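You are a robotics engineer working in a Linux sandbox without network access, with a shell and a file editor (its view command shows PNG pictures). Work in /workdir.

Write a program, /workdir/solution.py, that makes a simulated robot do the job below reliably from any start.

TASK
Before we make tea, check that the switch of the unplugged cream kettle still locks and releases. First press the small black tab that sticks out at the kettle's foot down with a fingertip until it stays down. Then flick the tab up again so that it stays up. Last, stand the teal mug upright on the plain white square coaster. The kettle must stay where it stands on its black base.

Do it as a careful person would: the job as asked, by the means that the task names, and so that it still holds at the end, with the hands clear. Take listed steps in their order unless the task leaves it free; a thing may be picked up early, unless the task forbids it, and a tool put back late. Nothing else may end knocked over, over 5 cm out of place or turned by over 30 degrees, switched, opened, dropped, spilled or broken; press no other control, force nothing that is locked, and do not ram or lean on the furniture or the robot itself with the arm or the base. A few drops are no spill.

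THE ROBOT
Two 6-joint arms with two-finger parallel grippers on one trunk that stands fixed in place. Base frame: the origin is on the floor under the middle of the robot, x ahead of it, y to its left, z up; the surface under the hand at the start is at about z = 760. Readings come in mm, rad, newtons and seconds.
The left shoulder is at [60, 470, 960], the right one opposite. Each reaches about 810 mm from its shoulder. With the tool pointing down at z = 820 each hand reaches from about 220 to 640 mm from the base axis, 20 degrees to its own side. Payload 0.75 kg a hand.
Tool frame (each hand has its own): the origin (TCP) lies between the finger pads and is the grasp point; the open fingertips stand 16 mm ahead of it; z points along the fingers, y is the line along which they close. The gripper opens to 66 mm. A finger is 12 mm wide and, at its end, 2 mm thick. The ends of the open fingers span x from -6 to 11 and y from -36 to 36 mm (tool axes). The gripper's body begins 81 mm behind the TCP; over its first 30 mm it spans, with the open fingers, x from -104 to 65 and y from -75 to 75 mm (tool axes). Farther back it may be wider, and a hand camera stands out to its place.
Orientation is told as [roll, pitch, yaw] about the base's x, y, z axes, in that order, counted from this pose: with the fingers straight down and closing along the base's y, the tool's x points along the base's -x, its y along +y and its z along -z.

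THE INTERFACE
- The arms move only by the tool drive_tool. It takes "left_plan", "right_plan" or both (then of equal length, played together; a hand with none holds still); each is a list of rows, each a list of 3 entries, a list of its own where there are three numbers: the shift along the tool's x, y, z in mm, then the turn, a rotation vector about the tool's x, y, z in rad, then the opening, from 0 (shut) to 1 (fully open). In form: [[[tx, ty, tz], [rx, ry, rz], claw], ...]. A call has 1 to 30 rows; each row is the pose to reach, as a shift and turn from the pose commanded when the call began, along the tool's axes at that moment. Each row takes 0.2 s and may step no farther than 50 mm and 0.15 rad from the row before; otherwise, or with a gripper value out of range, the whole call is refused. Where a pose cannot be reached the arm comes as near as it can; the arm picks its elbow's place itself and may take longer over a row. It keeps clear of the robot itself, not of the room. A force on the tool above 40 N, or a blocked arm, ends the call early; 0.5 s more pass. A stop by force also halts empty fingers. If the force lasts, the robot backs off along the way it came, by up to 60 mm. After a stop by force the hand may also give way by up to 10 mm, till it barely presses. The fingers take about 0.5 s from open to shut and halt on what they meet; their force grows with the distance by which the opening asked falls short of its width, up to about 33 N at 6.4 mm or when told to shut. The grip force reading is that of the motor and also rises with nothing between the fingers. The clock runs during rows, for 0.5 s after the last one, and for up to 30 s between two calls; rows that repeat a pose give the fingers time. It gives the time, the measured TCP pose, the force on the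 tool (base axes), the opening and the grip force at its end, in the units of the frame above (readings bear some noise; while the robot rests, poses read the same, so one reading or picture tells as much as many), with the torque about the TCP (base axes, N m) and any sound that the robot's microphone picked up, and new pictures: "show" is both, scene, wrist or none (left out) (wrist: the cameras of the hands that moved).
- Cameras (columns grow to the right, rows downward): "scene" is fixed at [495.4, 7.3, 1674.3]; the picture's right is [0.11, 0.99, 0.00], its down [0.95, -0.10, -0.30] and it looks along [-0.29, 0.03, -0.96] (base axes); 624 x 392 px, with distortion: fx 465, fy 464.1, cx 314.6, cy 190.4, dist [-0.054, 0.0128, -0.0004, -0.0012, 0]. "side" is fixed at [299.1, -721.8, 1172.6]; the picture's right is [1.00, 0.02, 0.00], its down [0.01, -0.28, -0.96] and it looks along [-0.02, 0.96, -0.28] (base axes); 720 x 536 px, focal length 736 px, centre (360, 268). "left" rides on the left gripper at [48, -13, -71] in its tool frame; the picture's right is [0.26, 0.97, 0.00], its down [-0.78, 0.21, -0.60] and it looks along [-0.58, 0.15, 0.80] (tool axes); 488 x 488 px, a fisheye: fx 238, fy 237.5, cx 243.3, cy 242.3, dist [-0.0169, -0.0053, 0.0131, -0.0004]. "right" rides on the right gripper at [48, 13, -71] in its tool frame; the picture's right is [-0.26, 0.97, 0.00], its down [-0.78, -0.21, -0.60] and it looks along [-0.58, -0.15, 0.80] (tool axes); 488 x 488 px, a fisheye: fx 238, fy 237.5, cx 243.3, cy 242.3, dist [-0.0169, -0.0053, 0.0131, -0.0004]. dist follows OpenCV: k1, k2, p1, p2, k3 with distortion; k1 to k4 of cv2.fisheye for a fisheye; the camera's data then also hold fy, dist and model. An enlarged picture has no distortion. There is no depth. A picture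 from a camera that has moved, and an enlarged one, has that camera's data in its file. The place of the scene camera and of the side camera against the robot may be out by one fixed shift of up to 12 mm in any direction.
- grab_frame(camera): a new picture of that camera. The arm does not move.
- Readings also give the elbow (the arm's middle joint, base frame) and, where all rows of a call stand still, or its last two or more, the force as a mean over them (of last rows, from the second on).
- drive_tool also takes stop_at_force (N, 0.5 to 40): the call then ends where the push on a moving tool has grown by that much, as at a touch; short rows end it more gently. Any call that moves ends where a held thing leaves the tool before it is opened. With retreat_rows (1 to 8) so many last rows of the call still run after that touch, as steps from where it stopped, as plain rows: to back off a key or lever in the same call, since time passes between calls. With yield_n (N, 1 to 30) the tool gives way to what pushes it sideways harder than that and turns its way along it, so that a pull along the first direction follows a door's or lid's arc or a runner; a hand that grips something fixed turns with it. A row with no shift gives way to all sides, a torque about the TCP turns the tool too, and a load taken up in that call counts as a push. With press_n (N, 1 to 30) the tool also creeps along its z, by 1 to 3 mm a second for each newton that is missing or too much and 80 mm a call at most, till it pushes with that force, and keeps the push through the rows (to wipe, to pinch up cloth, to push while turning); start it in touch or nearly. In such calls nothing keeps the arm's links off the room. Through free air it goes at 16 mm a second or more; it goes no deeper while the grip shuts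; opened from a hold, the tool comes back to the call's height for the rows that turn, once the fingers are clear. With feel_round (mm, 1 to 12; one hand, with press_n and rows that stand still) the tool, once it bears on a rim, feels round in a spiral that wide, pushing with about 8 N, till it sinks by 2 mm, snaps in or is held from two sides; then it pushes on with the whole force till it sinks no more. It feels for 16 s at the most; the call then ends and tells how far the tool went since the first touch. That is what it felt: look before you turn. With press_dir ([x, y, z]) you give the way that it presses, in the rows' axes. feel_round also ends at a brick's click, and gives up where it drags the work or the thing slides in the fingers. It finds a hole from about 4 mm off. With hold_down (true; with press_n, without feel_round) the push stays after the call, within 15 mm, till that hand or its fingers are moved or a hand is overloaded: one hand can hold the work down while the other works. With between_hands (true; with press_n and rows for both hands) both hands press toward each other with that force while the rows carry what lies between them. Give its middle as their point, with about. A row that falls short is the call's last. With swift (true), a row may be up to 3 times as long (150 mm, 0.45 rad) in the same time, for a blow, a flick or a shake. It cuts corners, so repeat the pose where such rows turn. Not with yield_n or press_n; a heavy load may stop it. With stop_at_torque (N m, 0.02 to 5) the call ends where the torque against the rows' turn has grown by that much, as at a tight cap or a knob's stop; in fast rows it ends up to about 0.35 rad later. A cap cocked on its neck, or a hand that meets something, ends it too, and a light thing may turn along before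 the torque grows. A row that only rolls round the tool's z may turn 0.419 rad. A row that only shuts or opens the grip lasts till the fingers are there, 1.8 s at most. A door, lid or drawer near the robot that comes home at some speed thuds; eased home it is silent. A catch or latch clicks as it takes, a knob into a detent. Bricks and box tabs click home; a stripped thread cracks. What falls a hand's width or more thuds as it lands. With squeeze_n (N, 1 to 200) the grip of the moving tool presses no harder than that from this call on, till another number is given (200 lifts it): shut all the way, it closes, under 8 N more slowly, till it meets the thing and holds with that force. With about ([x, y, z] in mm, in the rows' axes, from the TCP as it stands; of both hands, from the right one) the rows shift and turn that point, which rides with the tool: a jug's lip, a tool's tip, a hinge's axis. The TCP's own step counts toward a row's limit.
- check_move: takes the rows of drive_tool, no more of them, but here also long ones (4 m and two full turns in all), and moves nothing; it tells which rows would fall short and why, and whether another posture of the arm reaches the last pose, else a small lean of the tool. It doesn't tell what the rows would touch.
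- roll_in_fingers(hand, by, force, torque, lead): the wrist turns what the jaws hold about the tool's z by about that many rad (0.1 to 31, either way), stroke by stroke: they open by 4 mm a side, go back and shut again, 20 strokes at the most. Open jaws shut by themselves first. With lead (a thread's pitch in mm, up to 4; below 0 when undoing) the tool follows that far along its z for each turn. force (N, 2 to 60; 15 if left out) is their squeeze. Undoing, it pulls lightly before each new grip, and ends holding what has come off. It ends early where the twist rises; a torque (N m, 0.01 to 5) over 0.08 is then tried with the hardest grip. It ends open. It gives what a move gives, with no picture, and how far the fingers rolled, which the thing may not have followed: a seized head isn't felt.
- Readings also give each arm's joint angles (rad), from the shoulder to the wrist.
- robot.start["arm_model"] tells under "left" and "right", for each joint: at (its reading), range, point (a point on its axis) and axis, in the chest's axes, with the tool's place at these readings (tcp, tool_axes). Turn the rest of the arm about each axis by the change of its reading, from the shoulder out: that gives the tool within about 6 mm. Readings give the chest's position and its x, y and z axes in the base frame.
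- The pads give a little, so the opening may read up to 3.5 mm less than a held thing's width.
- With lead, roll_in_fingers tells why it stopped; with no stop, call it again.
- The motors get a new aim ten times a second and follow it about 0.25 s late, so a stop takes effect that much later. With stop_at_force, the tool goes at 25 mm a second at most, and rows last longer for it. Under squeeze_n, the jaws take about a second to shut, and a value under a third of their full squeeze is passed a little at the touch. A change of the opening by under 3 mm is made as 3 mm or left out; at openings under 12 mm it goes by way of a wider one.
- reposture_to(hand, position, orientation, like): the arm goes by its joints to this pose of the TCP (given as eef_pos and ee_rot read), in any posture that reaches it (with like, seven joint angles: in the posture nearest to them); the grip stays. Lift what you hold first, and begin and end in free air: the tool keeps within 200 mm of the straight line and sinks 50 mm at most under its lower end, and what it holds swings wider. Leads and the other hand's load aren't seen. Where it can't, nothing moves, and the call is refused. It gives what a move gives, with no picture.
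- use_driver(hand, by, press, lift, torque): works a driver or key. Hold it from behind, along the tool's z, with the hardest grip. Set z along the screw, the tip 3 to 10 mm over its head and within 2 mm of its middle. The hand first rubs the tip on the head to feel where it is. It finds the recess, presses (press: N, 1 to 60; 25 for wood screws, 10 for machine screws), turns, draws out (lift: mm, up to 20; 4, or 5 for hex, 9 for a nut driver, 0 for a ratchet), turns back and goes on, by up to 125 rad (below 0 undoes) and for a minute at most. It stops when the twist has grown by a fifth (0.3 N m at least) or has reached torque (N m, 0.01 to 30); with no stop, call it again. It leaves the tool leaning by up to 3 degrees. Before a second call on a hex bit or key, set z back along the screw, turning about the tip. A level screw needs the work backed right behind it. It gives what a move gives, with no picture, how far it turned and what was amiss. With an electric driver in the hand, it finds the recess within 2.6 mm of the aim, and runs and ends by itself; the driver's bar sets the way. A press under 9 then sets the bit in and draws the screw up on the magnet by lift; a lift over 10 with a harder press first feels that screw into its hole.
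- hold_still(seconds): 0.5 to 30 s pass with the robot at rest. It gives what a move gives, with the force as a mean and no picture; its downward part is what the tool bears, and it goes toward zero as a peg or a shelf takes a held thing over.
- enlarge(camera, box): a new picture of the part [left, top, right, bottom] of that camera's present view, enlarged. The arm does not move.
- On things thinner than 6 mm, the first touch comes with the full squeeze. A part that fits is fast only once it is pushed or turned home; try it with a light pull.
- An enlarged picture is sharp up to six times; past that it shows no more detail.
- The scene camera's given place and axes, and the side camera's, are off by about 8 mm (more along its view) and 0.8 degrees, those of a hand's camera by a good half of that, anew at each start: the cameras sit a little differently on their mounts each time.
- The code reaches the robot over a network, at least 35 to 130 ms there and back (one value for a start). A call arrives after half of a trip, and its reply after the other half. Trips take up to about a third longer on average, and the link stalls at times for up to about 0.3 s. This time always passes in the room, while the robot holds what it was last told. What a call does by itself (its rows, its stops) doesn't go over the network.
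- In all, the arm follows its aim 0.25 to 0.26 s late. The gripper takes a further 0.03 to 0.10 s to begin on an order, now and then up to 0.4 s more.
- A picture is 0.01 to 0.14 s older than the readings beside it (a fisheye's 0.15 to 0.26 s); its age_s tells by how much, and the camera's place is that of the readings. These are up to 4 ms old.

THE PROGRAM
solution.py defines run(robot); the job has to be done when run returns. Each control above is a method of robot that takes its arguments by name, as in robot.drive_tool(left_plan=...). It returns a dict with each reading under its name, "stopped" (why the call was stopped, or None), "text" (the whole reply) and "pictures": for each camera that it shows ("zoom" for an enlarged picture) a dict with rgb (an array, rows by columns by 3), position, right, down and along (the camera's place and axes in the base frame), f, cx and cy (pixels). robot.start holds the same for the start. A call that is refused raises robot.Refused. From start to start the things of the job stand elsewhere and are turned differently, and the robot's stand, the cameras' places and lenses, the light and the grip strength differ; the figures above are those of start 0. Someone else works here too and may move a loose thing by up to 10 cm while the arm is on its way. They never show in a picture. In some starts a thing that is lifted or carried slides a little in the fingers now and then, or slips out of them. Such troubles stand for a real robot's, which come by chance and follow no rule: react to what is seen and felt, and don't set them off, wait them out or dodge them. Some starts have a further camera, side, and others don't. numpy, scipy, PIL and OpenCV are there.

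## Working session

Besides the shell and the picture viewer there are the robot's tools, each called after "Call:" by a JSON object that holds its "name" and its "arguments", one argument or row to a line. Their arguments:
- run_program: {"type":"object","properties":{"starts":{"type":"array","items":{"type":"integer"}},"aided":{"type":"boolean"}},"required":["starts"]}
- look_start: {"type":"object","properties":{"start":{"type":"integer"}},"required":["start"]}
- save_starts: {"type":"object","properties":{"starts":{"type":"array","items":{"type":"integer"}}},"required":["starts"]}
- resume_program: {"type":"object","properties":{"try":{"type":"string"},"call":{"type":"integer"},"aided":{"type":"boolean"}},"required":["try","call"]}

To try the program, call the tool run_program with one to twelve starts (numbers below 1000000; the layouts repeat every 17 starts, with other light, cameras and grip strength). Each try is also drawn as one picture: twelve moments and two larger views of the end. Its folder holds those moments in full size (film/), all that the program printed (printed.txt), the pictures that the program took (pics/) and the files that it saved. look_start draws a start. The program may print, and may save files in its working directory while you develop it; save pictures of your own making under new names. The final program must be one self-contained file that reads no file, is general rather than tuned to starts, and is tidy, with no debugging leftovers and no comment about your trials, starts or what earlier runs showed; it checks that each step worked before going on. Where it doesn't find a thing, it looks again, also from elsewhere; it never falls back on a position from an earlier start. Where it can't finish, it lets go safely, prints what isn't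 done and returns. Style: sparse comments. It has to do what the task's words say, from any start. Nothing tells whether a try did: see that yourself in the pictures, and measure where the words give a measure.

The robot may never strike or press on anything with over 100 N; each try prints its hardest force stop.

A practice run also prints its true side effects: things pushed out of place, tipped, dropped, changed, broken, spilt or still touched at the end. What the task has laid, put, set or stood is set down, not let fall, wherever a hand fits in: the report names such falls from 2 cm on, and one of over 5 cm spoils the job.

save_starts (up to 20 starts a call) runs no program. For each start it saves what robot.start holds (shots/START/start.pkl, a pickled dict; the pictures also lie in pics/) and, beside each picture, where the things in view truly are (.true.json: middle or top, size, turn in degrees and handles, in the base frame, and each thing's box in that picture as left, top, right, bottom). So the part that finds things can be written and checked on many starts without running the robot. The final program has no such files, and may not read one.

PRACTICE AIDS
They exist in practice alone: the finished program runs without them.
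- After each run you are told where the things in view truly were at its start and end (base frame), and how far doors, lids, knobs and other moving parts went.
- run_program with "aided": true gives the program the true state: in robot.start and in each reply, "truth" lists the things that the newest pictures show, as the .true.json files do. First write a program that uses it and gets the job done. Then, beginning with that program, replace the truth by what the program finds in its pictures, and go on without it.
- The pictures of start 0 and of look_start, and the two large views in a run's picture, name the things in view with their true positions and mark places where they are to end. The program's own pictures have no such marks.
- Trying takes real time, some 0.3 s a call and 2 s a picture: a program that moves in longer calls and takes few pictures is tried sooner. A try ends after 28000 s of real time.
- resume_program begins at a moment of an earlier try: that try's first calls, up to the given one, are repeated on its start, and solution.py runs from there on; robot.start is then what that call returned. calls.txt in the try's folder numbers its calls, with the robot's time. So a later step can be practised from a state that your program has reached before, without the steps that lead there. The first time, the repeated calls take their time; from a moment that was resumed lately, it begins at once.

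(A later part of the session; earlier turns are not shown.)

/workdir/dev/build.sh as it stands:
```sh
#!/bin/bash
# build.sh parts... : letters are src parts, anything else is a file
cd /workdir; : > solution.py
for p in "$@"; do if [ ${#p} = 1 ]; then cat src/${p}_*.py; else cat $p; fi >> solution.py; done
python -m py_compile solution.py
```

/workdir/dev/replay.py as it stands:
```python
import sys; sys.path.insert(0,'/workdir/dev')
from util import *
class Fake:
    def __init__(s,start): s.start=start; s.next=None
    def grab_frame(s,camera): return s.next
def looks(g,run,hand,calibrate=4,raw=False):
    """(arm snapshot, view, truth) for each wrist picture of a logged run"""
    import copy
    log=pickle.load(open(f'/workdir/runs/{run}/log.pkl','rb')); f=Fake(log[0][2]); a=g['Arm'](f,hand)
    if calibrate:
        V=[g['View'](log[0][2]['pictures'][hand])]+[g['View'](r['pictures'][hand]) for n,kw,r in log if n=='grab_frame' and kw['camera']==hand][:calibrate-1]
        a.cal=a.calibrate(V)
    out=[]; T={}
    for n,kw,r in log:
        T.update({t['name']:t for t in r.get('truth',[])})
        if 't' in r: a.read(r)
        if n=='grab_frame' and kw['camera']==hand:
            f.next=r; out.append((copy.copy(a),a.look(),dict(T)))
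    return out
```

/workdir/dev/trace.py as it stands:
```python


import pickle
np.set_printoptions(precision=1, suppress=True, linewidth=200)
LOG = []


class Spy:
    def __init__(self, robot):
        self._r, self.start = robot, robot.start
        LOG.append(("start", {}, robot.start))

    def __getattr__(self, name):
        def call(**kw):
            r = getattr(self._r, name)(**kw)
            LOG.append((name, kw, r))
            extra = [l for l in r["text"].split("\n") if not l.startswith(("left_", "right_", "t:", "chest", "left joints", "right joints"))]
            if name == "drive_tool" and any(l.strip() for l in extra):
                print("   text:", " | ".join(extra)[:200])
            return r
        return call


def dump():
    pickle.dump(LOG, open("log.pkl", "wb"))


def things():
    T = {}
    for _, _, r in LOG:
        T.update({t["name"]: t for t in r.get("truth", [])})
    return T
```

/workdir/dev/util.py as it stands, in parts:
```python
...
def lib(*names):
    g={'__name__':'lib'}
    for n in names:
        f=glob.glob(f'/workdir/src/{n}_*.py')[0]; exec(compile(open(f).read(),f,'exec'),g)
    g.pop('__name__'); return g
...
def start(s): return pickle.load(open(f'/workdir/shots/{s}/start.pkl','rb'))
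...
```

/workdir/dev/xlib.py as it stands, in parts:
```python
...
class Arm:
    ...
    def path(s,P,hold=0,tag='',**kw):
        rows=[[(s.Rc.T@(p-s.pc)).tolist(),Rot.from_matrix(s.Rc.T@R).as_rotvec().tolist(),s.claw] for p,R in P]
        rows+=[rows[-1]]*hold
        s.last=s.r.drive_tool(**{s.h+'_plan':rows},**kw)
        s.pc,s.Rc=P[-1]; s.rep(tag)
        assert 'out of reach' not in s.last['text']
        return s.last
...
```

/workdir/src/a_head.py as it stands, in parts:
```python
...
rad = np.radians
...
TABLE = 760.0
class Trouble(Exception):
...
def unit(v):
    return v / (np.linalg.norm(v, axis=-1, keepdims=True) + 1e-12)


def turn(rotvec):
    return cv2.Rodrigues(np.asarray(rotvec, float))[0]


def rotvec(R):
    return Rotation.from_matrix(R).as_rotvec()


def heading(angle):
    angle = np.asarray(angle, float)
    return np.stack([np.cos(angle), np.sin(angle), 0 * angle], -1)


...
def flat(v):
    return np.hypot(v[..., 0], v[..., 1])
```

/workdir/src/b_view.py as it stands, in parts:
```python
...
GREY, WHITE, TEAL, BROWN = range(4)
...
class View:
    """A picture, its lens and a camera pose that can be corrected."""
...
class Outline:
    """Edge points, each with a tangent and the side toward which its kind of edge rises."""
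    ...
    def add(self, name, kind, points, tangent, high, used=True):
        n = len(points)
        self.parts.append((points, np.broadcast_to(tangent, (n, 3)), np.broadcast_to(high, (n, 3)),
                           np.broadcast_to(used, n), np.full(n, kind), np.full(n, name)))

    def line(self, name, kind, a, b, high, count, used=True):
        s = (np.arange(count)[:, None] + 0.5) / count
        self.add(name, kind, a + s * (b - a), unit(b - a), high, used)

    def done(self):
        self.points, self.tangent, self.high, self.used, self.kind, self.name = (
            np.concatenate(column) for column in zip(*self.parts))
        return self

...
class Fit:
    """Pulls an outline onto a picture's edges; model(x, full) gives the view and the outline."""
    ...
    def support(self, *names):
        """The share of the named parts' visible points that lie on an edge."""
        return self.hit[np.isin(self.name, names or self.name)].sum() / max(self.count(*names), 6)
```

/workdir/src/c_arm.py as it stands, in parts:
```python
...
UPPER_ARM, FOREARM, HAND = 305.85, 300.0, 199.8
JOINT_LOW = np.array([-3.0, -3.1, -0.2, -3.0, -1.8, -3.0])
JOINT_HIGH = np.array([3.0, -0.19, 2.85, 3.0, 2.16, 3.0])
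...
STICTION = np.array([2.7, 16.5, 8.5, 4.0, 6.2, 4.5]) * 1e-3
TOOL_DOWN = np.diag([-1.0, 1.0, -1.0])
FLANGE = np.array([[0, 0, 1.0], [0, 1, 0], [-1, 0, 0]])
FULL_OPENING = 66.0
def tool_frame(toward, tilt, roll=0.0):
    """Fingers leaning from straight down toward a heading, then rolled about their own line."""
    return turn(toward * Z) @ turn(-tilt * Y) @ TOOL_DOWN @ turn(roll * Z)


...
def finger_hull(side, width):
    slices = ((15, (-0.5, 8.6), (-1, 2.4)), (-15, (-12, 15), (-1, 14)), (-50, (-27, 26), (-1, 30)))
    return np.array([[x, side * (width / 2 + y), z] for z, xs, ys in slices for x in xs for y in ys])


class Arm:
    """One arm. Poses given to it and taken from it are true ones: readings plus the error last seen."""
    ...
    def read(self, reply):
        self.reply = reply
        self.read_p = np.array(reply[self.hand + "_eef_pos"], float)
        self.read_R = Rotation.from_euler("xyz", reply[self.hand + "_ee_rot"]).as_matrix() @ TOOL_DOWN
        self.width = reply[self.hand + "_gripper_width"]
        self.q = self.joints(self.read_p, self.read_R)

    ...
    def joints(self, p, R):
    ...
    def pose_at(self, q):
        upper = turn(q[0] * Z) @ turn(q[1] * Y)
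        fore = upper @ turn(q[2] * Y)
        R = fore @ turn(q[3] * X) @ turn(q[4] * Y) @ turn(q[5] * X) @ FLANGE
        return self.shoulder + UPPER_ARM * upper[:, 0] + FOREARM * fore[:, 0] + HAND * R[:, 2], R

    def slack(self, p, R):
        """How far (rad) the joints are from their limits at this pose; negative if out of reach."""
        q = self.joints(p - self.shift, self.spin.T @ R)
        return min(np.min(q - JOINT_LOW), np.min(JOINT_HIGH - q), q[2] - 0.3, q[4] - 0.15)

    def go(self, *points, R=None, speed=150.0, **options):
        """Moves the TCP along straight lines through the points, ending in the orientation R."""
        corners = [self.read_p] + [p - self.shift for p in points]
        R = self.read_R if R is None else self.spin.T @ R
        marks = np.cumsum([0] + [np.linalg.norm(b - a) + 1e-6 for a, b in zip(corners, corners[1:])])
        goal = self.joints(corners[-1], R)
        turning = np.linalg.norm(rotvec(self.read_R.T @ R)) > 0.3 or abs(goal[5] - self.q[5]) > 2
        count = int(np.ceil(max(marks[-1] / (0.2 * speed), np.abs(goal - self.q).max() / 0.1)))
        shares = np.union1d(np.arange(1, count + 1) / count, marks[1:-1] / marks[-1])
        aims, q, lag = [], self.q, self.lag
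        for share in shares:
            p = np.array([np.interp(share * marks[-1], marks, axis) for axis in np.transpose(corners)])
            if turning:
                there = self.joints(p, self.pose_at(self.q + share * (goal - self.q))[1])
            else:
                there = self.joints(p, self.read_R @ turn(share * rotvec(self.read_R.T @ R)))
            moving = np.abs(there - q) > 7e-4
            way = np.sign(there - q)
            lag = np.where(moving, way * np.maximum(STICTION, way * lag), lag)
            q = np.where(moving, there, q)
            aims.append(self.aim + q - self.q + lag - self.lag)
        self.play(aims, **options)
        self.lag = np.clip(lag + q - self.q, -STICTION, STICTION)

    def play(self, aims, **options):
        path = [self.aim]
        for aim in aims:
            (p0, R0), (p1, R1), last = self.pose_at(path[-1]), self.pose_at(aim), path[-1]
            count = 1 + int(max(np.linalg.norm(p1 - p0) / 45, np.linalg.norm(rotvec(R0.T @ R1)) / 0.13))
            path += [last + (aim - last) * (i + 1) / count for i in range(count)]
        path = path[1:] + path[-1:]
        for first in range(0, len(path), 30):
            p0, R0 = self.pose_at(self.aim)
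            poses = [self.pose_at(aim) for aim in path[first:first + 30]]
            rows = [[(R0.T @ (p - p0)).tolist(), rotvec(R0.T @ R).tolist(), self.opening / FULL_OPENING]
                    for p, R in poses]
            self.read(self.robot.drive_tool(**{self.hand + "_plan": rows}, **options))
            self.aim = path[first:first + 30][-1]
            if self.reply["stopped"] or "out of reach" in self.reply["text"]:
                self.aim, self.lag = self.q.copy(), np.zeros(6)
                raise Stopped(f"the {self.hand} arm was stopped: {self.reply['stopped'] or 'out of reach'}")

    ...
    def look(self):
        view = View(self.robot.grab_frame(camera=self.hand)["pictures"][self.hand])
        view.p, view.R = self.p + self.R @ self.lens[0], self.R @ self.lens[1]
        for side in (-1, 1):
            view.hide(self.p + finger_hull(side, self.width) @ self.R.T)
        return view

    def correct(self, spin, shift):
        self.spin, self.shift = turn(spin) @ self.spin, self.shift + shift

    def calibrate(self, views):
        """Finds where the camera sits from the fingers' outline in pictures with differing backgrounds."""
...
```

View /workdir/pics/a.png

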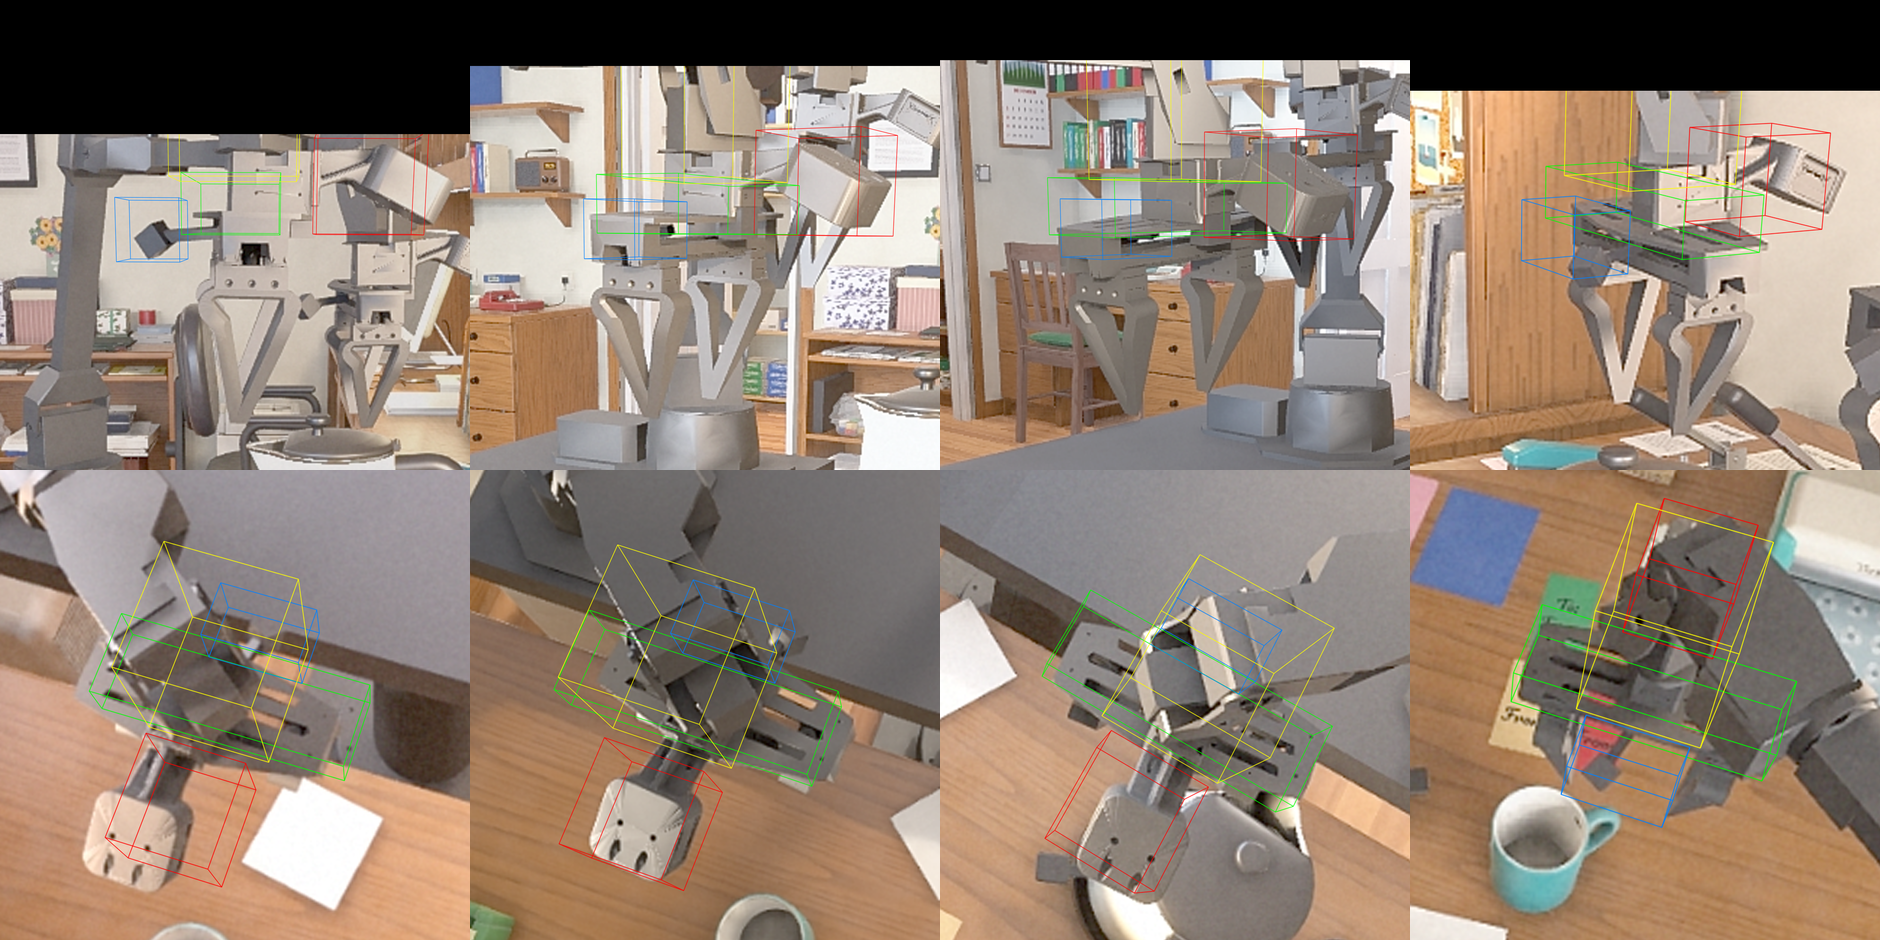

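```bash
cd /workdir; python - <<'E'
import sys; sys.path.insert(0,'dev')
from replay import *
g=lib('a','b','c'); globals().update(g)
a=Arm(Fake(start(0)),'left')
def box(x,y,z,n=5): return np.array(list(itertools.product(np.linspace(*x,n),np.linspace(*y,n),np.linspace(*z,n))))
H=np.vstack([[[x,y,z] for x,z in[(-92,-82),(-104,-104),(-67,-126),(-55,-104),(-73,-93)] for y in(-22,0,22)],box((-28,28),(-75,75),(-92,-60)),box((38,65),(-23,-3),(-88,-64)),finger_hull(-1,66)])
for K in[(400,170),(350,270)]:
 tab=np.r_[K,0]+117*heading(rad(-65)); tab[2]=801
 for ro in(-90,-100,-110):
  for ti in(50,55,60):
    row=[]
    for hd in(25,30,35,40,45,50):
      R=tool_frame(rad(hd),rad(ti),rad(ro)); off=np.array([4,33,15.]); sl=[];cl=[];lo=[]
      for P in(tab-35*Z,tab+5*Z,tab-35*Z-25*heading(rad(hd))):
        p=P-R@off; sl.append(a.slack(p,R)); Q=p+H@R.T; d=flat(Q-np.r_[K,0])-(79.3-(Q[:,2]-793)*.103); cl.append((d.min(),d.argmin()))
      row.append('%5.2f/%3.0f(%3d)'%(min(sl),*min(cl)))
    print(K,ro,ti,*row,'low',(Q[:,2].min()-760).round())
E
```

```text
(400, 170) -90 50  0.21/-27(  0)  0.20/-18(  0)  0.15/ -9(  0)  0.08/ -0(  0)  0.00/  9(  0) -0.12/ 14(274) low 22.0
(400, 170) -90 55  0.22/-19(  0)  0.17/-10(  0)  0.11/ -1(  0)  0.04/  8(  0) -0.06/ 17(  0) -0.30/ 19(274) low 15.0
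(400, 170) -90 60  0.19/-12(  0)  0.14/ -2(  0)  0.07/  7(  0) -0.01/ 16(  0) -0.13/ 22(274) -0.30/ 23(270) low 7.0
(400, 170) -100 50  0.27/-21(  0)  0.22/-11(  0)  0.17/ -3( 19)  0.11/ -2( 19)  0.03/ -1( 19) -0.07/  1( 19) low 18.0
(400, 170) -100 55  0.24/-14(  0)  0.19/ -4(  0)  0.13/  0( 19)  0.06/  2( 19) -0.02/  5( 19) -0.17/  8(274) low 11.0
(400, 170) -100 60  0.21/ -7(  0)  0.15/  2( 19)  0.09/  4(274)  0.01/  7(274) -0.09/ 11(274) -0.30/ 11(270) low 3.0
(400, 170) -110 50  0.28/-20( 19)  0.24/-20( 19)  0.18/-18( 19)  0.12/-15( 19)  0.05/-12( 19) -0.04/ -8( 19) low 16.0
(400, 170) -110 55  0.25/-19( 19)  0.20/-17( 19)  0.15/-13( 19)  0.08/ -9( 19)  0.00/ -4( 19) -0.11/ -2(270) low 8.0
(400, 170) -110 60  0.22/-16( 19)  0.17/-12( 19)  0.11/ -7( 19)  0.03/ -2(274) -0.06/  0(270) -0.24/  1(270) low -0.0
(350, 270) -90 50  0.49/-27(  0)  0.50/-18(  0)  0.47/ -9(  0)  0.44/ -0(  0)  0.40/  9(  0)  0.37/ 14(274) low 22.0
(350, 270) -90 55  0.50/-19(  0)  0.47/-10(  0)  0.44/ -1(  0)  0.40/  8(  0)  0.36/ 17(  0)  0.33/ 19(274) low 15.0
(350, 270) -90 60  0.46/-12(  0)  0.43/ -2(  0)  0.40/  7(  0)  0.36/ 16(  0)  0.32/ 22(274)  0.28/ 23(270) low 7.0
(350, 270) -100 50  0.54/-21(  0)  0.51/-11(  0)  0.48/ -3( 19)  0.45/ -2( 19)  0.42/ -1( 19)  0.38/  1( 19) low 18.0
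(350, 270) -100 55  0.51/-14(  0)  0.48/ -4(  0)  0.45/  0( 19)  0.41/  2( 19)  0.37/  5( 19)  0.34/  8(274) low 11.0
(350, 270) -100 60  0.47/ -7(  0)  0.44/  2( 19)  0.40/  4(274)  0.37/  7(274)  0.33/ 11(274)  0.29/ 11(270) low 3.0
(350, 270) -110 50  0.55/-20( 19)  0.52/-20( 19)  0.49/-18( 19)  0.46/-15( 19)  0.42/-12( 19)  0.39/ -8( 19) low 16.0
(350, 270) -110 55  0.52/-19( 19)  0.48/-17( 19)  0.45/-13( 19)  0.42/ -9( 19)  0.38/ -4( 19)  0.34/ -2(270) low 8.0
(350, 270) -110 60  0.48/-16( 19)  0.44/-12( 19)  0.41/ -7( 19)  0.37/ -2(274)  0.34/  0(270)  0.30/  1(270) low -0.0
```

```bash
cd /workdir; cat > dev/srch.py <<'E'
import sys; sys.path.insert(0,'dev')
from replay import *
g=lib('a','b','c'); globals().update(g)
A={h:Arm(Fake(start(0)),h) for h in('left','right')}
def box(x,y,z,n=4): return np.array(list(itertools.product(np.linspace(*x,n),np.linspace(*y,n),np.linspace(*z,n))))
def hull(w): return np.vstack([[[x,y,z] for x,z in[(-92,-82),(-104,-104),(-67,-126),(-55,-104),(-73,-93)] for y in(-22,0,22)],box((-28,28),(-75,75),(-92,-72)),box((38,65),(-23,23),(-88,-64)),finger_hull(-1,w),finger_hull(1,w)])
for K in[(400,170),(350,170),(400,220),(350,220),(400,270)]:
 tab=np.r_[K,0]+117*heading(rad(-65)); tab[2]=801
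 for h,a in A.items():
  for sg in(-1,1):
   res=[]
   for w in(66,):
    H=hull(w)
    for ro in(70,80,90,100):
     for ti in(50,55,60):
      for hd in range(20,150,5):
       R=tool_frame(rad(hd),rad(ti),rad(sg*ro)); off=np.array([4,-sg*w/2,15.]); sl=[];cl=[]
       for P in(tab-35*Z,tab+5*Z,tab-35*Z-25*heading(rad(hd)),tab-60*R[:,2]+20*Z):
        p=P-R@off; sl.append(a.slack(p,R)); Q=p+H@R.T; d=flat(Q-np.r_[K,0])-(79.3-(Q[:,2]-793)*.103); cl.append(d.min())
       res.append((min(min(sl)/.15,min(cl)/20),w,sg*ro,ti,hd,min(sl),min(cl),*a.joints(p,R)[3:]))
   res.sort(reverse=True); print(K,h,np.array(res[0]),np.array(res[2]))
E
python dev/srch.py
```

```text
(400, 170) left [  0.35  66.   -90.    60.    35.     0.07   7.01   1.     1.62   2.76] [  0.22  66.   -80.    60.    35.     0.04   4.48   1.     1.63   2.96]
(400, 170) left [  0.42  66.   100.    60.    30.     0.08   8.32   1.03   1.53  -0.19] [  0.31  66.   100.    55.    35.     0.05   8.43   0.93   1.61  -0.12]
(400, 170) right [  1.42  66.   -70.    50.    75.     0.21  28.34   0.99   0.48  -2.51] [  1.04  66.   -70.    50.    70.     0.16  31.25   0.95   0.38  -2.41]
(400, 170) right [  1.31  66.   100.    60.    70.     0.2   26.37   1.82   0.39  -0.33] [  1.08  66.   100.    55.    70.     0.16  23.76   1.4    0.35   0.11]
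(350, 170) left [  0.53  66.   -90.    60.    40.     0.08  16.26   0.94   1.75   2.68] [  0.42  66.   -90.    55.    40.     0.13   8.31   0.88   1.7    2.69]
(350, 170) left [  0.59  66.   100.    60.    35.     0.09  13.46   0.97   1.67  -0.26] [  0.46  66.   100.    55.    40.     0.07  13.04   0.89   1.73  -0.22]
(350, 170) right [  1.18  66.   -80.    60.    75.     0.24  23.59   1.93   0.43   2.68] [  1.12  66.   -90.    60.    45.     0.17  22.38  -2.14   0.35   0.78]
(350, 170) right [  1.18  66.   100.    60.    75.     0.25  23.5    1.9    0.44  -0.44] [  1.09  66.   100.    60.    45.     0.16  24.09  -2.23   0.34  -2.12]
(400, 220) left [  0.87  66.   -90.    55.    45.     0.16  17.32   0.89   1.64   2.68] [  0.8   66.   -90.    60.    45.     0.12  22.38   0.95   1.69   2.66]
(400, 220) left [  0.86  66.   100.    60.    40.     0.13  18.74   0.98   1.61  -0.28] [ 0.74 66.   90.   55.   45.    0.14 14.88  0.89  1.66 -0.43]
(400, 220) right [  0.84  66.   -70.    55.    70.     0.13  31.39   1.11   0.32  -2.51] [  0.8   66.   -80.    50.    70.     0.12  21.52   0.69   0.4   -2.26]
(400, 220) right [  0.91  66.   100.    60.    70.     0.14  26.37   1.64   0.32  -0.08] [  0.85  66.   100.    60.    75.     0.13  23.5    1.51   0.42  -0.01]
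(350, 220) left [  1.12  66.   -90.    60.    45.     0.19  22.38   0.91   1.71   2.55] [  1.02  66.   -80.    55.    50.     0.17  20.38   0.83   1.75   2.76]
(350, 220) left [ 1.06 66.   90.   60.   45.    0.17 21.14  0.91  1.72 -0.56] [ 0.99 66.   90.   50.   55.    0.16 19.86  0.74  1.79 -0.54]
(350, 220) right [  1.23  66.   -70.    50.    80.     0.19  24.52   0.92   0.48  -2.41] [  1.03  66.   -70.    50.    85.     0.17  20.66   0.94   0.58  -2.5 ]
(350, 220) right [  1.13  66.   100.    60.    75.     0.17  23.5    1.77   0.36  -0.26] [  0.98  66.   100.    55.    75.     0.15  20.46   1.31   0.33   0.22]
(400, 270) left [  1.32  66.   -80.    60.    50.     0.2   29.5    0.93   1.66   2.75] [  1.28  66.   -80.    50.    60.     0.19  26.43   0.76   1.73   2.78]
(400, 270) left [ 1.27 66.   90.   60.   50.    0.19 26.56  0.93  1.67 -0.56] [  1.14  66.   100.    55.    50.     0.21  22.72   0.87   1.62  -0.35]
(400, 270) right [  0.06  66.   -70.    60.    50.     0.01  28.    -1.27   0.18   0.14] [ -0.02  66.   -90.    60.    50.    -0.    23.36  -1.24   0.2   -0.23]
(400, 270) right [-0.01 66.   80.   60.   50.   -0.   14.93 -1.24  0.19  2.74] [-0.04 66.   70.   60.   50.   -0.01  3.9  -1.24  0.2   2.57]
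```

```bash
cd /workdir; cat > src/d_kettle.py <<'E'
# ---------------------------------------------------------------- the kettle

BASE_RADIUS, BASE_TOP, FOOT_RADIUS, FOOT, TAPER = 89.5, TABLE + 22.2, 79.3, TABLE + 32.7, 0.103
KETTLE_TOP = TABLE + 245
PIVOT_RADIUS, PIVOT = 72.5, TABLE + 38
PADDLE_MIDDLE, PADDLE_HALF = np.array([39.4, 0, -0.6]), np.array([14.05, 12.7, 2.95])
TAB_DOWN = rad(14)
GAUGE_TURN, HANDLE_TURN = rad(-41.4), rad(60)


def ring(centre, radius, z, count):
    angles = np.arange(count) * 2 * np.pi / count
    return centre * [1, 1, 0] + z * Z + radius * heading(angles), heading(angles), heading(angles + np.pi / 2)


def flanks(centre, radius, z, taper, eye):
    """The outward directions at which a round, upright body's outline lies."""
    d = eye - centre
    half = np.arccos(np.clip((radius - taper * (eye[2] - z)) / flat(d), -1, 1))
    return heading(np.arctan2(d[1], d[0]) + np.array([-half, half]))


class Kettle:
    """centre: the body's axis at z = 0; yaw: the tab's heading; tilt: how far the tab is down."""

    def __init__(self, centre, yaw, tilt=0.0, base_offset=np.zeros(3)):
        self.centre, self.yaw, self.tilt, self.base_offset = centre * [1, 1, 0], yaw, tilt, base_offset

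    @staticmethod
    def radius(z):
        return FOOT_RADIUS - TAPER * (z - FOOT)

    def wall(self, way, z):
        return self.centre + self.radius(z) * way + z * Z

    def on_tab(self, point, tilt):
        """A point given as (outward, across, up) from the tab's pivot."""
        return self.centre + PIVOT_RADIUS * heading(self.yaw) + PIVOT * Z + turn(self.yaw * Z) @ turn(tilt * Y) @ point

    def clearance(self, points):
        local = (points - self.centre) @ turn((self.yaw + HANDLE_TURN) * Z)
        z = local[:, 2]
        body = flat(local) - self.radius(z)
        handle = np.hypot(np.maximum(np.abs(local[:, 0] - 70) - 72, 0), local[:, 1]) - 14
        spout = np.maximum(flat(local + [65, 0, 0]) - 32, TABLE + 160 - z)
        return np.maximum(np.minimum(np.minimum(body, handle), spout), z - KETTLE_TOP).min()

    def outline(self, eye, full):
        outline, base = Outline(), self.centre + self.base_offset
        points, out, along = ring(base, BASE_RADIUS, TABLE + 1.3, 72)
        outline.add("base", GREY, points, along, out - 0.5 * Z, np.sum((eye - points) * out, 1) > 0)
        points, out, along = ring(base, BASE_RADIUS, BASE_TOP, 72)
        outline.add("base", GREY, points, along, out, np.sum((eye - points) * out, 1) < 0)
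        points, out, along = ring(self.centre, FOOT_RADIUS, FOOT, 72)
        outline.add("foot", WHITE, points, along, Z - 0.1 * out, np.sum(unit(eye - points) * (out + 0.08 * Z), 1) > 0.1)
        for out in flanks(self.centre, FOOT_RADIUS, FOOT, TAPER, eye):
            outline.line("body", WHITE, self.wall(out, FOOT + 5), self.wall(out, FOOT + 138), -out, 16)

        out, across = heading(self.yaw + GAUGE_TURN), 12.3 * heading(self.yaw + GAUGE_TURN + np.pi / 2)
        low, high = self.wall(out, FOOT + 17.8), self.wall(out, FOOT + 127.8)
        facing = unit(eye - low) @ out > 0.3
        for side, end in ((-1, low), (1, high)):
            outline.line("gauge", WHITE, low + side * across, high + side * across, side * across, 14, facing)
            outline.line("gauge", WHITE, end - 0.8 * across, end + 0.8 * across, side * Z, 5, facing)

        axes, middle, rounding = turn(self.yaw * Z) @ turn(self.tilt * Y), self.on_tab(PADDLE_MIDDLE, self.tilt), 2.45
        core = PADDLE_HALF - rounding
        for i, j in ((0, 1), (1, 0)):
            for sides in itertools.product((-1, 1), repeat=2):
                sign = sides[0] * np.eye(3)[j] + sides[1] * Z
                sight = axes.T @ (eye - middle) - sign * core
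                out = unit(np.cross(np.eye(3)[i], sight))
                out *= np.sign(out @ sign)
                at, half = middle + axes @ (sign * core + rounding * out), core[i] * axes[:, i]
                outline.line("tab", GREY, at - half, at + half, axes @ out, 10, (sight * sign)[j] * (sight * sign)[2] < 0)
        outline.done()

        if full:
            depths = np.r_[-np.arange(3, 200, 4.0), np.arange(3, 120, 3.0)]
            probes = outline.points[:, None] + depths[:, None] * unit(outline.points - eye)[:, None]
            z, is_tab = probes[..., 2], outline.name == "tab"
            solid = (z > TABLE) & ((z < BASE_TOP) & (flat(probes - base) < BASE_RADIUS - 0.5) | (z < TABLE + 215) & (
                flat(probes - self.centre) < np.minimum(self.radius(z), FOOT_RADIUS) - 0.8))
            paddle = np.all(np.abs((probes - middle) @ axes) < PADDLE_HALF + 1.5, -1) & ~is_tab[:, None]
            outline.used &= ~(solid | paddle)[:, depths < 0].any(1) & ~(is_tab & solid[:, depths > 0].any(1))
        return outline


def grid(*spans, count=4):
    return np.array(list(itertools.product(*(np.linspace(a, b, count) for a, b in spans))))


HAND_POINTS = np.vstack([
    [[x, y, z] for x, z in ((-92, -82), (-104, -104), (-67, -126), (-55, -104), (-73, -93)) for y in (-22, 0, 22)],
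    grid((-28, 28), (-75, 75), (-92, -72)), grid((38, 65), (-23, 23), (-88, -64), count=3),
    grid((-30, 30), (-30, 30), (-220, -100)), finger_hull(-1, FULL_OPENING), finger_hull(1, FULL_OPENING)])
# The lower fingertip, with the hand rolled so that its jaws open up and down.
FINGERTIP = np.array([4.0, FULL_OPENING / 2, 15.0])
TOUCH = np.array([44.0, 0, 0])


def tip_margin(arm, kettle, tip, R, gap):
    """Room left to the joints' limits and to the kettle; 1 is ample."""
    p = tip - R @ FINGERTIP
    return min(arm.slack(p, R) / 0.15, kettle.clearance(p + HAND_POINTS @ R.T) / gap)


def switch_stance(arms, kettle):
    """The arm and the hand's orientation that reach the tab from its side with the most room."""
    top, low = kettle.on_tab(TOUCH, 0) + 15 * Z, kettle.on_tab(TOUCH, TAB_DOWN) - 20 * Z
    best = None
    for arm, slant, tilt, roll in itertools.product(arms, range(100, 146, 5), (50, 55), (-90, -80, -70)):
        toward = kettle.yaw + rad(slant)
        R = tool_frame(toward, rad(tilt), rad(roll))
        margin = min(tip_margin(arm, kettle, tip, R, 20) for tip in (top, low, low - 25 * heading(toward)))
        score = min(margin, 1.0) + 0.1 * margin + 0.01 * (tilt - 50) - 0.003 * (roll + 90) + 0.1 * arm.side
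        if best is None or score > best[0]:
            best = score, arm, R
    return best[1:]


def viewpoint(arm, kettle, R):
    """A pose near the stance, far enough from the kettle to be safe before the hand's error is known."""
    best = None
    for swing, out, back in itertools.product((0, -10, -20, -30), (20, 40, 60), (0, 30, 60)):
        S = turn(rad(swing) * Z)
        tip = kettle.on_tab(TOUCH + [out, 0, 90], 0) - back * unit(R[:, 2] * [1, 1, 0])
        tip = kettle.centre + S @ (tip - kettle.centre)
        score = min(tip_margin(arm, kettle, tip, S @ R, 60), 1.0) + 0.003 * swing - 0.001 * (out + back)
        if best is None or score > best[0]:
            best = score, tip - S @ R @ FINGERTIP, S @ R
    return best[1:]


E
python - <<'E'
s=open('/workdir/src/c_arm.py').read()
a=s.index('    def slack(self'); b=s.index('    def play(self')
s=s[:a]+'''    def slack(self, p, R):
        """How far (rad) the joints are from their limits at this pose; negative if out of reach."""
        q = self.joints(p - self.shift, self.spin.T @ R)
        return min(np.min(q - JOINT_LOW), np.min(JOINT_HIGH - q))

    def route(self, points, R, speed):
        corners = [self.read_p] + [p - self.shift for p in points]
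        R = self.spin.T @ R
        marks = np.cumsum([0] + [np.linalg.norm(b - a) + 1e-6 for a, b in zip(corners, corners[1:])])
        change, twist = self.joints(corners[-1], R) - self.q, rotvec(self.read_R.T @ R)
        count = int(np.ceil(max(marks[-1] / (0.2 * speed), np.abs(change).max() / 0.1)))
        for share in np.union1d(np.arange(1, count + 1) / count, marks[1:-1] / marks[-1]):
            p = np.array([np.interp(share * marks[-1], marks, axis) for axis in np.transpose(corners)])
            if np.linalg.norm(twist) > 0.3 or abs(change[5]) > 2:
                yield self.joints(p, self.pose_at(self.q + share * change)[1])
            else:
                yield self.joints(p, self.read_R @ turn(share * twist))

    def go(self, *points, R=None, speed=150.0, **options):
        """Moves the TCP along straight lines through the points, ending in the orientation R."""
        aims, q, lag = [], self.q, self.lag
        for there in self.route(points, self.R if R is None else R, speed):
            if np.any(there < np.minimum(JOINT_LOW, self.q) - 0.04) or np.any(there > np.maximum(JOINT_HIGH, self.q) + 0.04):
                raise Trouble(f"the {self.hand} arm does not reach {np.round(points[-1])}")
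            way, moving = np.sign(there - q), np.abs(there - q) > LEAST_STEP
            lag = np.where(moving, way * np.maximum(STICTION, way * lag), lag)
            q = np.where(moving, there, q)
            aims.append(self.aim + q - self.q + lag - self.lag)
        self.play(aims, **options)
        self.lag = np.clip(lag + q - self.q, -STICTION, STICTION)

'''+s[b:]
s=s.replace("JOINT_LOW = np.array([-3.0, -3.1, -0.2, -3.0, -1.8, -3.0])","JOINT_LOW = np.array([-3.0, -3.1, 0.3, -3.0, 0.15, -3.0])")
s=s.replace("TOOL_DOWN =","LEAST_STEP = np.array([0.8, 0.8, 1.5, 4.0, 3.0, 8.0]) * 1e-3\nTOOL_DOWN =")
open('/workdir/src/c_arm.py','w').write(s)
E
cat > dev/plan.py <<'E'
import sys,time; sys.path.insert(0,'dev')
from replay import *
g=lib('a','b','c','d'); globals().update(g)
def put(a,p,R): a.read_p,a.read_R=p,R; a.q=a.joints(p,R)
def chk(a,k,pts,R):
    Q=list(a.route(pts,R,150)); sl=min(min((q-JOINT_LOW).min(),(JOINT_HIGH-q).min()) for q in Q)
    cl=min(k.clearance(p+HAND_POINTS@Rr.T) for p,Rr in map(a.pose_at,Q)); put(a,pts[-1],R); return '%5.2f/%3.0f'%(sl,cl)
for K in[(400,170),(350,170),(400,220),(350,220),(400,270),(350,270),(420,195),(330,195),(420,290),(330,150)]:
    A=[Arm(Fake(start(0)),h) for h in('left','right')]; k=Kettle(np.r_[K,0.],rad(-65)); t=time.time()
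    a,R=switch_stance(A,k); p,Rv=viewpoint(a,k,R); t=time.time()-t
    put(a,np.array([330,a.side*450,1100.]),tool_frame(0,0))
    z=R[:,2]; print(K,a.hand,'head',np.degrees(np.arctan2(z[1],z[0])).round(),'tilt',np.degrees(np.arccos(-z[2])).round(),'yz',R[2,0].round(2),'view',p,np.degrees(rotvec(Rv@R.T)),
      chk(a,k,[np.r_[p[:2],1080]],Rv),chk(a,k,[p],Rv),chk(a,k,[k.on_tab(TOUCH+[12,0,45],0)-R@FINGERTIP],R),chk(a,k,[k.on_tab(TOUCH,0)-R@FINGERTIP],R),a.q,'%.1fs'%t)
E
python dev/plan.py
```

```text
(400, 170) right head 75.0 tilt 50.0 yz -0.26 view [467.37  53.34 922.44] [0. 0. 0.]  0.27/ 80  0.39/ 59  0.35/ 47  0.29/ 31 [ 0.83 -0.49  0.99  0.98  0.44 -2.47] 0.1s
(350, 170) left head 45.0 tilt 55.0 yz -0.0 view [363.9   28.03 923.64] [  0.   0. -10.] -0.30/ 41 -0.30/ 41  0.19/ 31  0.17/ 20 [-1.16 -0.36  0.77  0.87  1.61  2.6 ] 0.1s
(400, 220) left head 45.0 tilt 55.0 yz -0.0 view [438.34  82.6  923.64] [0. 0. 0.] -0.30/ 41 -0.30/ 41  0.25/ 31  0.26/ 20 [-1.03 -0.45  0.94  0.92  1.47  2.6 ] 0.1s
(350, 220) left head 50.0 tilt 55.0 yz -0.14 view [368.67  71.84 923.79] [  0.  -0. -10.] -0.05/ 45  0.05/ 49  0.18/ 36  0.28/ 23 [-1.11 -0.47  0.98  0.85  1.57  2.67] 0.1s
(400, 270) left head 55.0 tilt 55.0 yz -0.14 view [420.16 120.45 923.79] [  0.  -0. -10.] -0.06/ 44  0.04/ 50  0.17/ 44  0.27/ 31 [-0.97 -0.48  1.02  0.88  1.52  2.68] 0.1s
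(350, 270) left head 60.0 tilt 55.0 yz -0.14 view [412.61 151.24 923.79] [0. 0. 0.] -0.12/ 45 -0.04/ 62  0.31/ 49  0.34/ 33 [-1.04 -0.53  1.11  0.8   1.59  2.56] 0.1s
(420, 195) right head 70.0 tilt 50.0 yz -0.13 view [491.19  61.8  923.07] [0. 0. 0.]  0.05/ 88  0.21/ 72  0.30/ 40  0.21/ 24 [ 0.86 -0.4   0.8   0.71  0.42 -2.3 ] 0.1s
(330, 195) left head 50.0 tilt 55.0 yz -0.0 view [397.34  60.82 923.64] [0. 0. 0.] -0.30/ 43 -0.30/ 49  0.22/ 38  0.24/ 22 [-1.16 -0.43  0.92  0.82  1.63  2.48] 0.1s
(420, 290) left head 55.0 tilt 55.0 yz -0.14 view [413.88 139.22 923.79] [ -0.  -0. -20.] -0.08/ 46  0.02/ 50  0.18/ 44  0.25/ 31 [-0.91 -0.5   1.05  0.9   1.48  2.7 ] 0.1s
(330, 150) right head 45.0 tilt 55.0 yz -0.0 view [343.9    8.03 923.64] [  0.   0. -10.]  0.52/ 92  0.33/ 64  0.09/ 31  0.11/ 20 [ 1.1  -0.69  1.44 -2.    0.28  0.63] 0.1s
```

```bash
cd /workdir; python - <<'E'
s=open('/workdir/src/d_kettle.py').read()
a=s.index('def tip_margin'); 
s=s[:a]+'''def margin(arm, kettle, joints, gap):
    """Room left to the joints' limits and to the kettle in these postures; 1 is ample."""
    joints = np.array(list(joints))
    slack = min(np.min(joints - JOINT_LOW), np.min(JOINT_HIGH - joints))
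    points = np.vstack([p + arm.shift + HAND_POINTS @ (arm.spin @ R).T for p, R in map(arm.pose_at, joints)])
    return min(slack / 0.15, kettle.clearance(points) / gap)


def switch_stance(arms, kettle):
    """The arm and the hand's orientation that reach the tab from its side with the most room."""
    top, low = kettle.on_tab(TOUCH, 0) + 15 * Z, kettle.on_tab(TOUCH, TAB_DOWN) - 20 * Z
    choices = []
    for arm, slant, tilt, roll in itertools.product(arms, range(100, 146, 5), (50, 55), (-90, -80, -70)):
        toward = kettle.yaw + rad(slant)
        R = tool_frame(toward, rad(tilt), rad(roll))
        room = margin(arm, kettle, (arm.placed(tip - R @ FINGERTIP, R).q for tip in (top, low, low - 25 * heading(toward))), 20)
        choices.append((min(room, 1.0) + 0.1 * room + 0.01 * tilt - 0.003 * roll + 0.1 * arm.side, arm, R))
    return max(choices, key=lambda choice: choice[0])[1:]


def viewpoint(arm, kettle, R):
    """A pose on the way to the tab that is safe before the hand's error is known."""
    hover, choices = kettle.on_tab(TOUCH + [12, 0, 50], 0) - R @ FINGERTIP, []
    for swing, back, up in itertools.product((0, -15, -30, -45), (30, 70), (140, 170, 200)):
        S = turn(rad(swing) * Z)
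        p = hover + 30 * heading(kettle.yaw) - back * unit(R[:, 2] * [1, 1, 0]) + (up - 50) * Z
        p = kettle.centre + S @ (p - kettle.centre)
        room = min(margin(arm, kettle, arm.route(overhead(arm.p, p), S @ R, 200), 50),
                   margin(arm, kettle, arm.placed(p, S @ R).route([hover], R, 200), 25))
        choices.append((min(room, 1.0) + 0.002 * swing - 0.001 * up, p, S @ R))
    return max(choices, key=lambda choice: choice[0])[1:]


def overhead(start, end):
    """A way between a parked hand and a lower place that keeps its height for most of the distance."""
    high, low = (start, end) if start[2] > end[2] else (end, start)
    return [high + 0.6 * (low - high) * [1, 1, 0], end]


'''
open('/workdir/src/d_kettle.py','w').write(s)
s=open('/workdir/src/c_arm.py').read()
a=s.index('    def slack(self'); b=s.index('    def route(self')
s=s[:a]+'''    def placed(self, p, R):
        """A stand-in for this arm at another pose, to plan with."""
        other = copy.copy(self)
        other.read_p, other.read_R = p - self.shift, self.spin.T @ R
        other.q = self.joints(other.read_p, other.read_R)
        return other

'''+s[b:]
open('/workdir/src/c_arm.py','w').write(s)
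E
cat > dev/plan.py <<'E'
import sys,time; sys.path.insert(0,'dev')
from replay import *
g=lib('a','b','c','d'); globals().update(g)
def put(a,p,R): a.read_p,a.read_R=p,R; a.q=a.joints(p,R)
def chk(a,k,pts,R):
    Q=list(a.route(pts,R,150)); sl=min(min((q-JOINT_LOW).min(),(JOINT_HIGH-q).min()) for q in Q)
    cl=min(k.clearance(p+HAND_POINTS@Rr.T) for p,Rr in map(a.pose_at,Q)); put(a,pts[-1],R); return '%5.2f/%3.0f'%(sl,cl)
for K in[(400,170),(350,170),(400,220),(350,220),(400,270),(350,270),(420,195),(330,195),(420,290),(330,150)]:
    A=[Arm(Fake(start(0)),h) for h in('left','right')]; k=Kettle(np.r_[K,0.],rad(-65)); t=time.time()
    for a in A: put(a,np.array([330,a.side*450,1100.]),tool_frame(0,0))
    a,R=switch_stance(A,k); p,Rv=viewpoint(a,k,R); t=time.time()-t
    z=R[:,2]; print(K,a.hand,'head',np.degrees(np.arctan2(z[1],z[0])).round(),'tilt',np.degrees(np.arccos(-z[2])).round(),'yz',R[2,0].round(2),'view',p,np.degrees(rotvec(Rv@R.T)),
      chk(a,k,overhead(a.p,p),Rv),chk(a,k,[k.on_tab(TOUCH+[12,0,50],0)-R@FINGERTIP],R),chk(a,k,[k.on_tab(TOUCH,0)-R@FINGERTIP],R),a.q,'%.1fs'%t)
E
python dev/plan.py
```

```text
(400, 170) right head 75.0 tilt 50.0 yz -0.26 view [468.9    4.43 972.44] [0. 0. 0.]  0.50/104  0.36/ 48  0.29/ 31 [ 0.83 -0.49  0.99  0.98  0.44 -2.47] 0.3s
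(350, 170) left head 45.0 tilt 55.0 yz -0.0 view [ 232.43   25.06 1003.64] [ -0.   0. -45.]  0.13/ 41  0.18/ 32  0.17/ 20 [-1.16 -0.36  0.77  0.87  1.61  2.6 ] 0.4s
(400, 220) left head 45.0 tilt 55.0 yz -0.0 view [ 282.43   75.06 1003.64] [ -0.   0. -45.]  0.13/ 45  0.18/ 32  0.26/ 20 [-1.03 -0.45  0.94  0.92  1.47  2.6 ] 0.5s
(350, 220) left head 50.0 tilt 55.0 yz -0.14 view [232.94  63.76 973.79] [  0.  -0. -45.]  0.11/ 35  0.15/ 36  0.28/ 23 [-1.11 -0.47  0.98  0.85  1.57  2.67] 0.5s
(400, 270) left head 55.0 tilt 55.0 yz -0.14 view [283.81 108.31 973.79] [  0.  -0. -45.]  0.12/ 40  0.16/ 44  0.26/ 31 [-0.97 -0.48  1.02  0.88  1.52  2.68] 0.5s
(350, 270) left head 60.0 tilt 55.0 yz -0.14 view [282.31  78.93 973.79] [  0.  -0. -30.]  0.18/ 42  0.22/ 50  0.34/ 33 [-1.04 -0.53  1.11  0.8   1.59  2.56] 0.4s
(420, 195) right head 70.0 tilt 50.0 yz -0.13 view [481.77  31.8  973.07] [0. 0. 0.]  0.46/ 96  0.31/ 41  0.21/ 24 [ 0.86 -0.4   0.8   0.71  0.42 -2.3 ] 0.3s
(330, 195) left head 50.0 tilt 55.0 yz -0.0 view [ 212.32   44.52 1033.64] [ -0.  -0. -45.]  0.14/ 46  0.19/ 38  0.24/ 22 [-1.16 -0.43  0.92  0.82  1.63  2.48] 0.4s
(420, 290) left head 55.0 tilt 55.0 yz -0.14 view [303.81 128.31 973.79] [  0.  -0. -45.]  0.11/ 43  0.15/ 44  0.25/ 31 [-0.91 -0.5   1.05  0.9   1.48  2.7 ] 0.5s
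(330, 150) right head 45.0 tilt 55.0 yz -0.0 view [335.29 -14.31 973.64] [  0.  -0. -15.]  0.45/ 88  0.09/ 32  0.10/ 20 [ 1.1  -0.69  1.44 -2.    0.28  0.63] 0.3s
```

```bash
cd /workdir; cat >> src/d_kettle.py <<'E'
def fit_kettle(view, about, kettle, sigma, starts, reaches):
    """Unknowns: the camera's spin and shift, the kettle's place and yaw, the tab's tilt, the base's offset."""
    def changed(x):
        return Kettle(kettle.centre + [x[6], x[7], 0], kettle.yaw + x[8], x[9], kettle.base_offset + [x[10], x[11], 0])

    def model(x, full):
        moved = view.moved(x[:3], x[3:6], about)
        return moved, changed(x).outline(moved.p, full)

    prior = np.zeros(12)
    prior[9] = kettle.tilt
    best = max((Fit(model, prior + start, sigma, reaches, prior) for start in starts), key=lambda fit: fit.hit.sum())
    return best, changed(best.x)


E
cat > dev/x5.py <<'E'


def see(arm, kettle, first=False, tag=''):
    view = arm.look()
    if first:
        starts = [np.r_[0.05 * (a * view.R[:, 0] + b * view.R[:, 1]), np.zeros(9)] for a in (-1, 0, 1) for b in (-1, 0, 1)]
        fit, k = fit_kettle(view, arm.p, kettle, [.05] * 3 + [6] * 3 + [8, 8, .04, .01, .5, .5], starts, (14, 10, 7, 5, 4, 3, 2))
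    else:
        starts = [np.eye(12)[9] * (t - kettle.tilt) for t in (0, TAB_DOWN / 2, TAB_DOWN)]
        fit, k = fit_kettle(view, arm.p, kettle, [.015] * 3 + [3] * 3 + [1, 1, .01, .3, 1, 1], starts, (8, 5, 4, 3, 2))
    arm.correct(fit.x[:3], fit.x[3:6])
    tip = turn(-k.yaw * Z) @ (arm.p + arm.R @ FINGERTIP - k.on_tab(np.zeros(3), 0))
    T = things()
    print(tag, 'tip', tip, 'tilt %.1f true %.1f' % (np.degrees(k.tilt), T['kettle switch']['now']), 'sup %.2f %.2f n%d' % (fit.support(), fit.support('tab'), fit.count('tab')),
          'd', fit.x[:6] * [57, 57, 57, 1, 1, 1], 'off', k.base_offset[:2], 'K', T['kettle']['centre'], T['kettle']['yaw'], 'F', np.array(arm.reply[arm.hand + '_force']))
    return k


def run(robot):
    robot = Spy(robot)
    arms = Arm(robot, 'left'), Arm(robot, 'right')
    try:
        T = things(); kettle = Kettle(np.array(T['kettle base']['centre'], float), rad(-65))
        for a in arms:
            views = [View(robot.start['pictures'][a.hand])]
            a.go(a.p * [1, 1, 0] + 1100 * Z); views.append(a.look())
            a.go(np.array([330, a.side * 450, 1100.]), R=tool_frame(0, 0)); views.append(a.look())
            print('cal', a.calibrate(views).support())
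        robot.grab_frame(camera='scene')
        arm, R = switch_stance(arms, kettle)
        p, Rv = viewpoint(arm, kettle, R)
        arm.go(*overhead(arm.p, p), R=Rv)
        kettle = see(arm, kettle, True, 'view')
        at = lambda q, tilt=0: kettle.on_tab(TOUCH, tilt) + turn(kettle.yaw * Z) @ np.array(q, float) - R @ FINGERTIP
        arm.go(at([12, 0, 50]), R=R); kettle = see(arm, kettle, tag='hover')
        arm.go(at([0, 0, 25]), R=R, speed=60); kettle = see(arm, kettle, tag='25')
        for h in (12, 6, 3, 0, -2, -4, -6, -8, -10):
            arm.go(at([0, 0, h]), R=R, speed=40); kettle = see(arm, kettle, tag='h%d' % h)
            if things()['kettle switch']['now'] > 13: break
        arm.go(at([0, 0, 12]), R=R, speed=40); kettle = see(arm, kettle, tag='off')
        print('calls', len(LOG) - 1)
    finally:
        dump()
E
dev/build.sh a b c d dev/trace.py dev/x5.py
```

```text
(no output)
```

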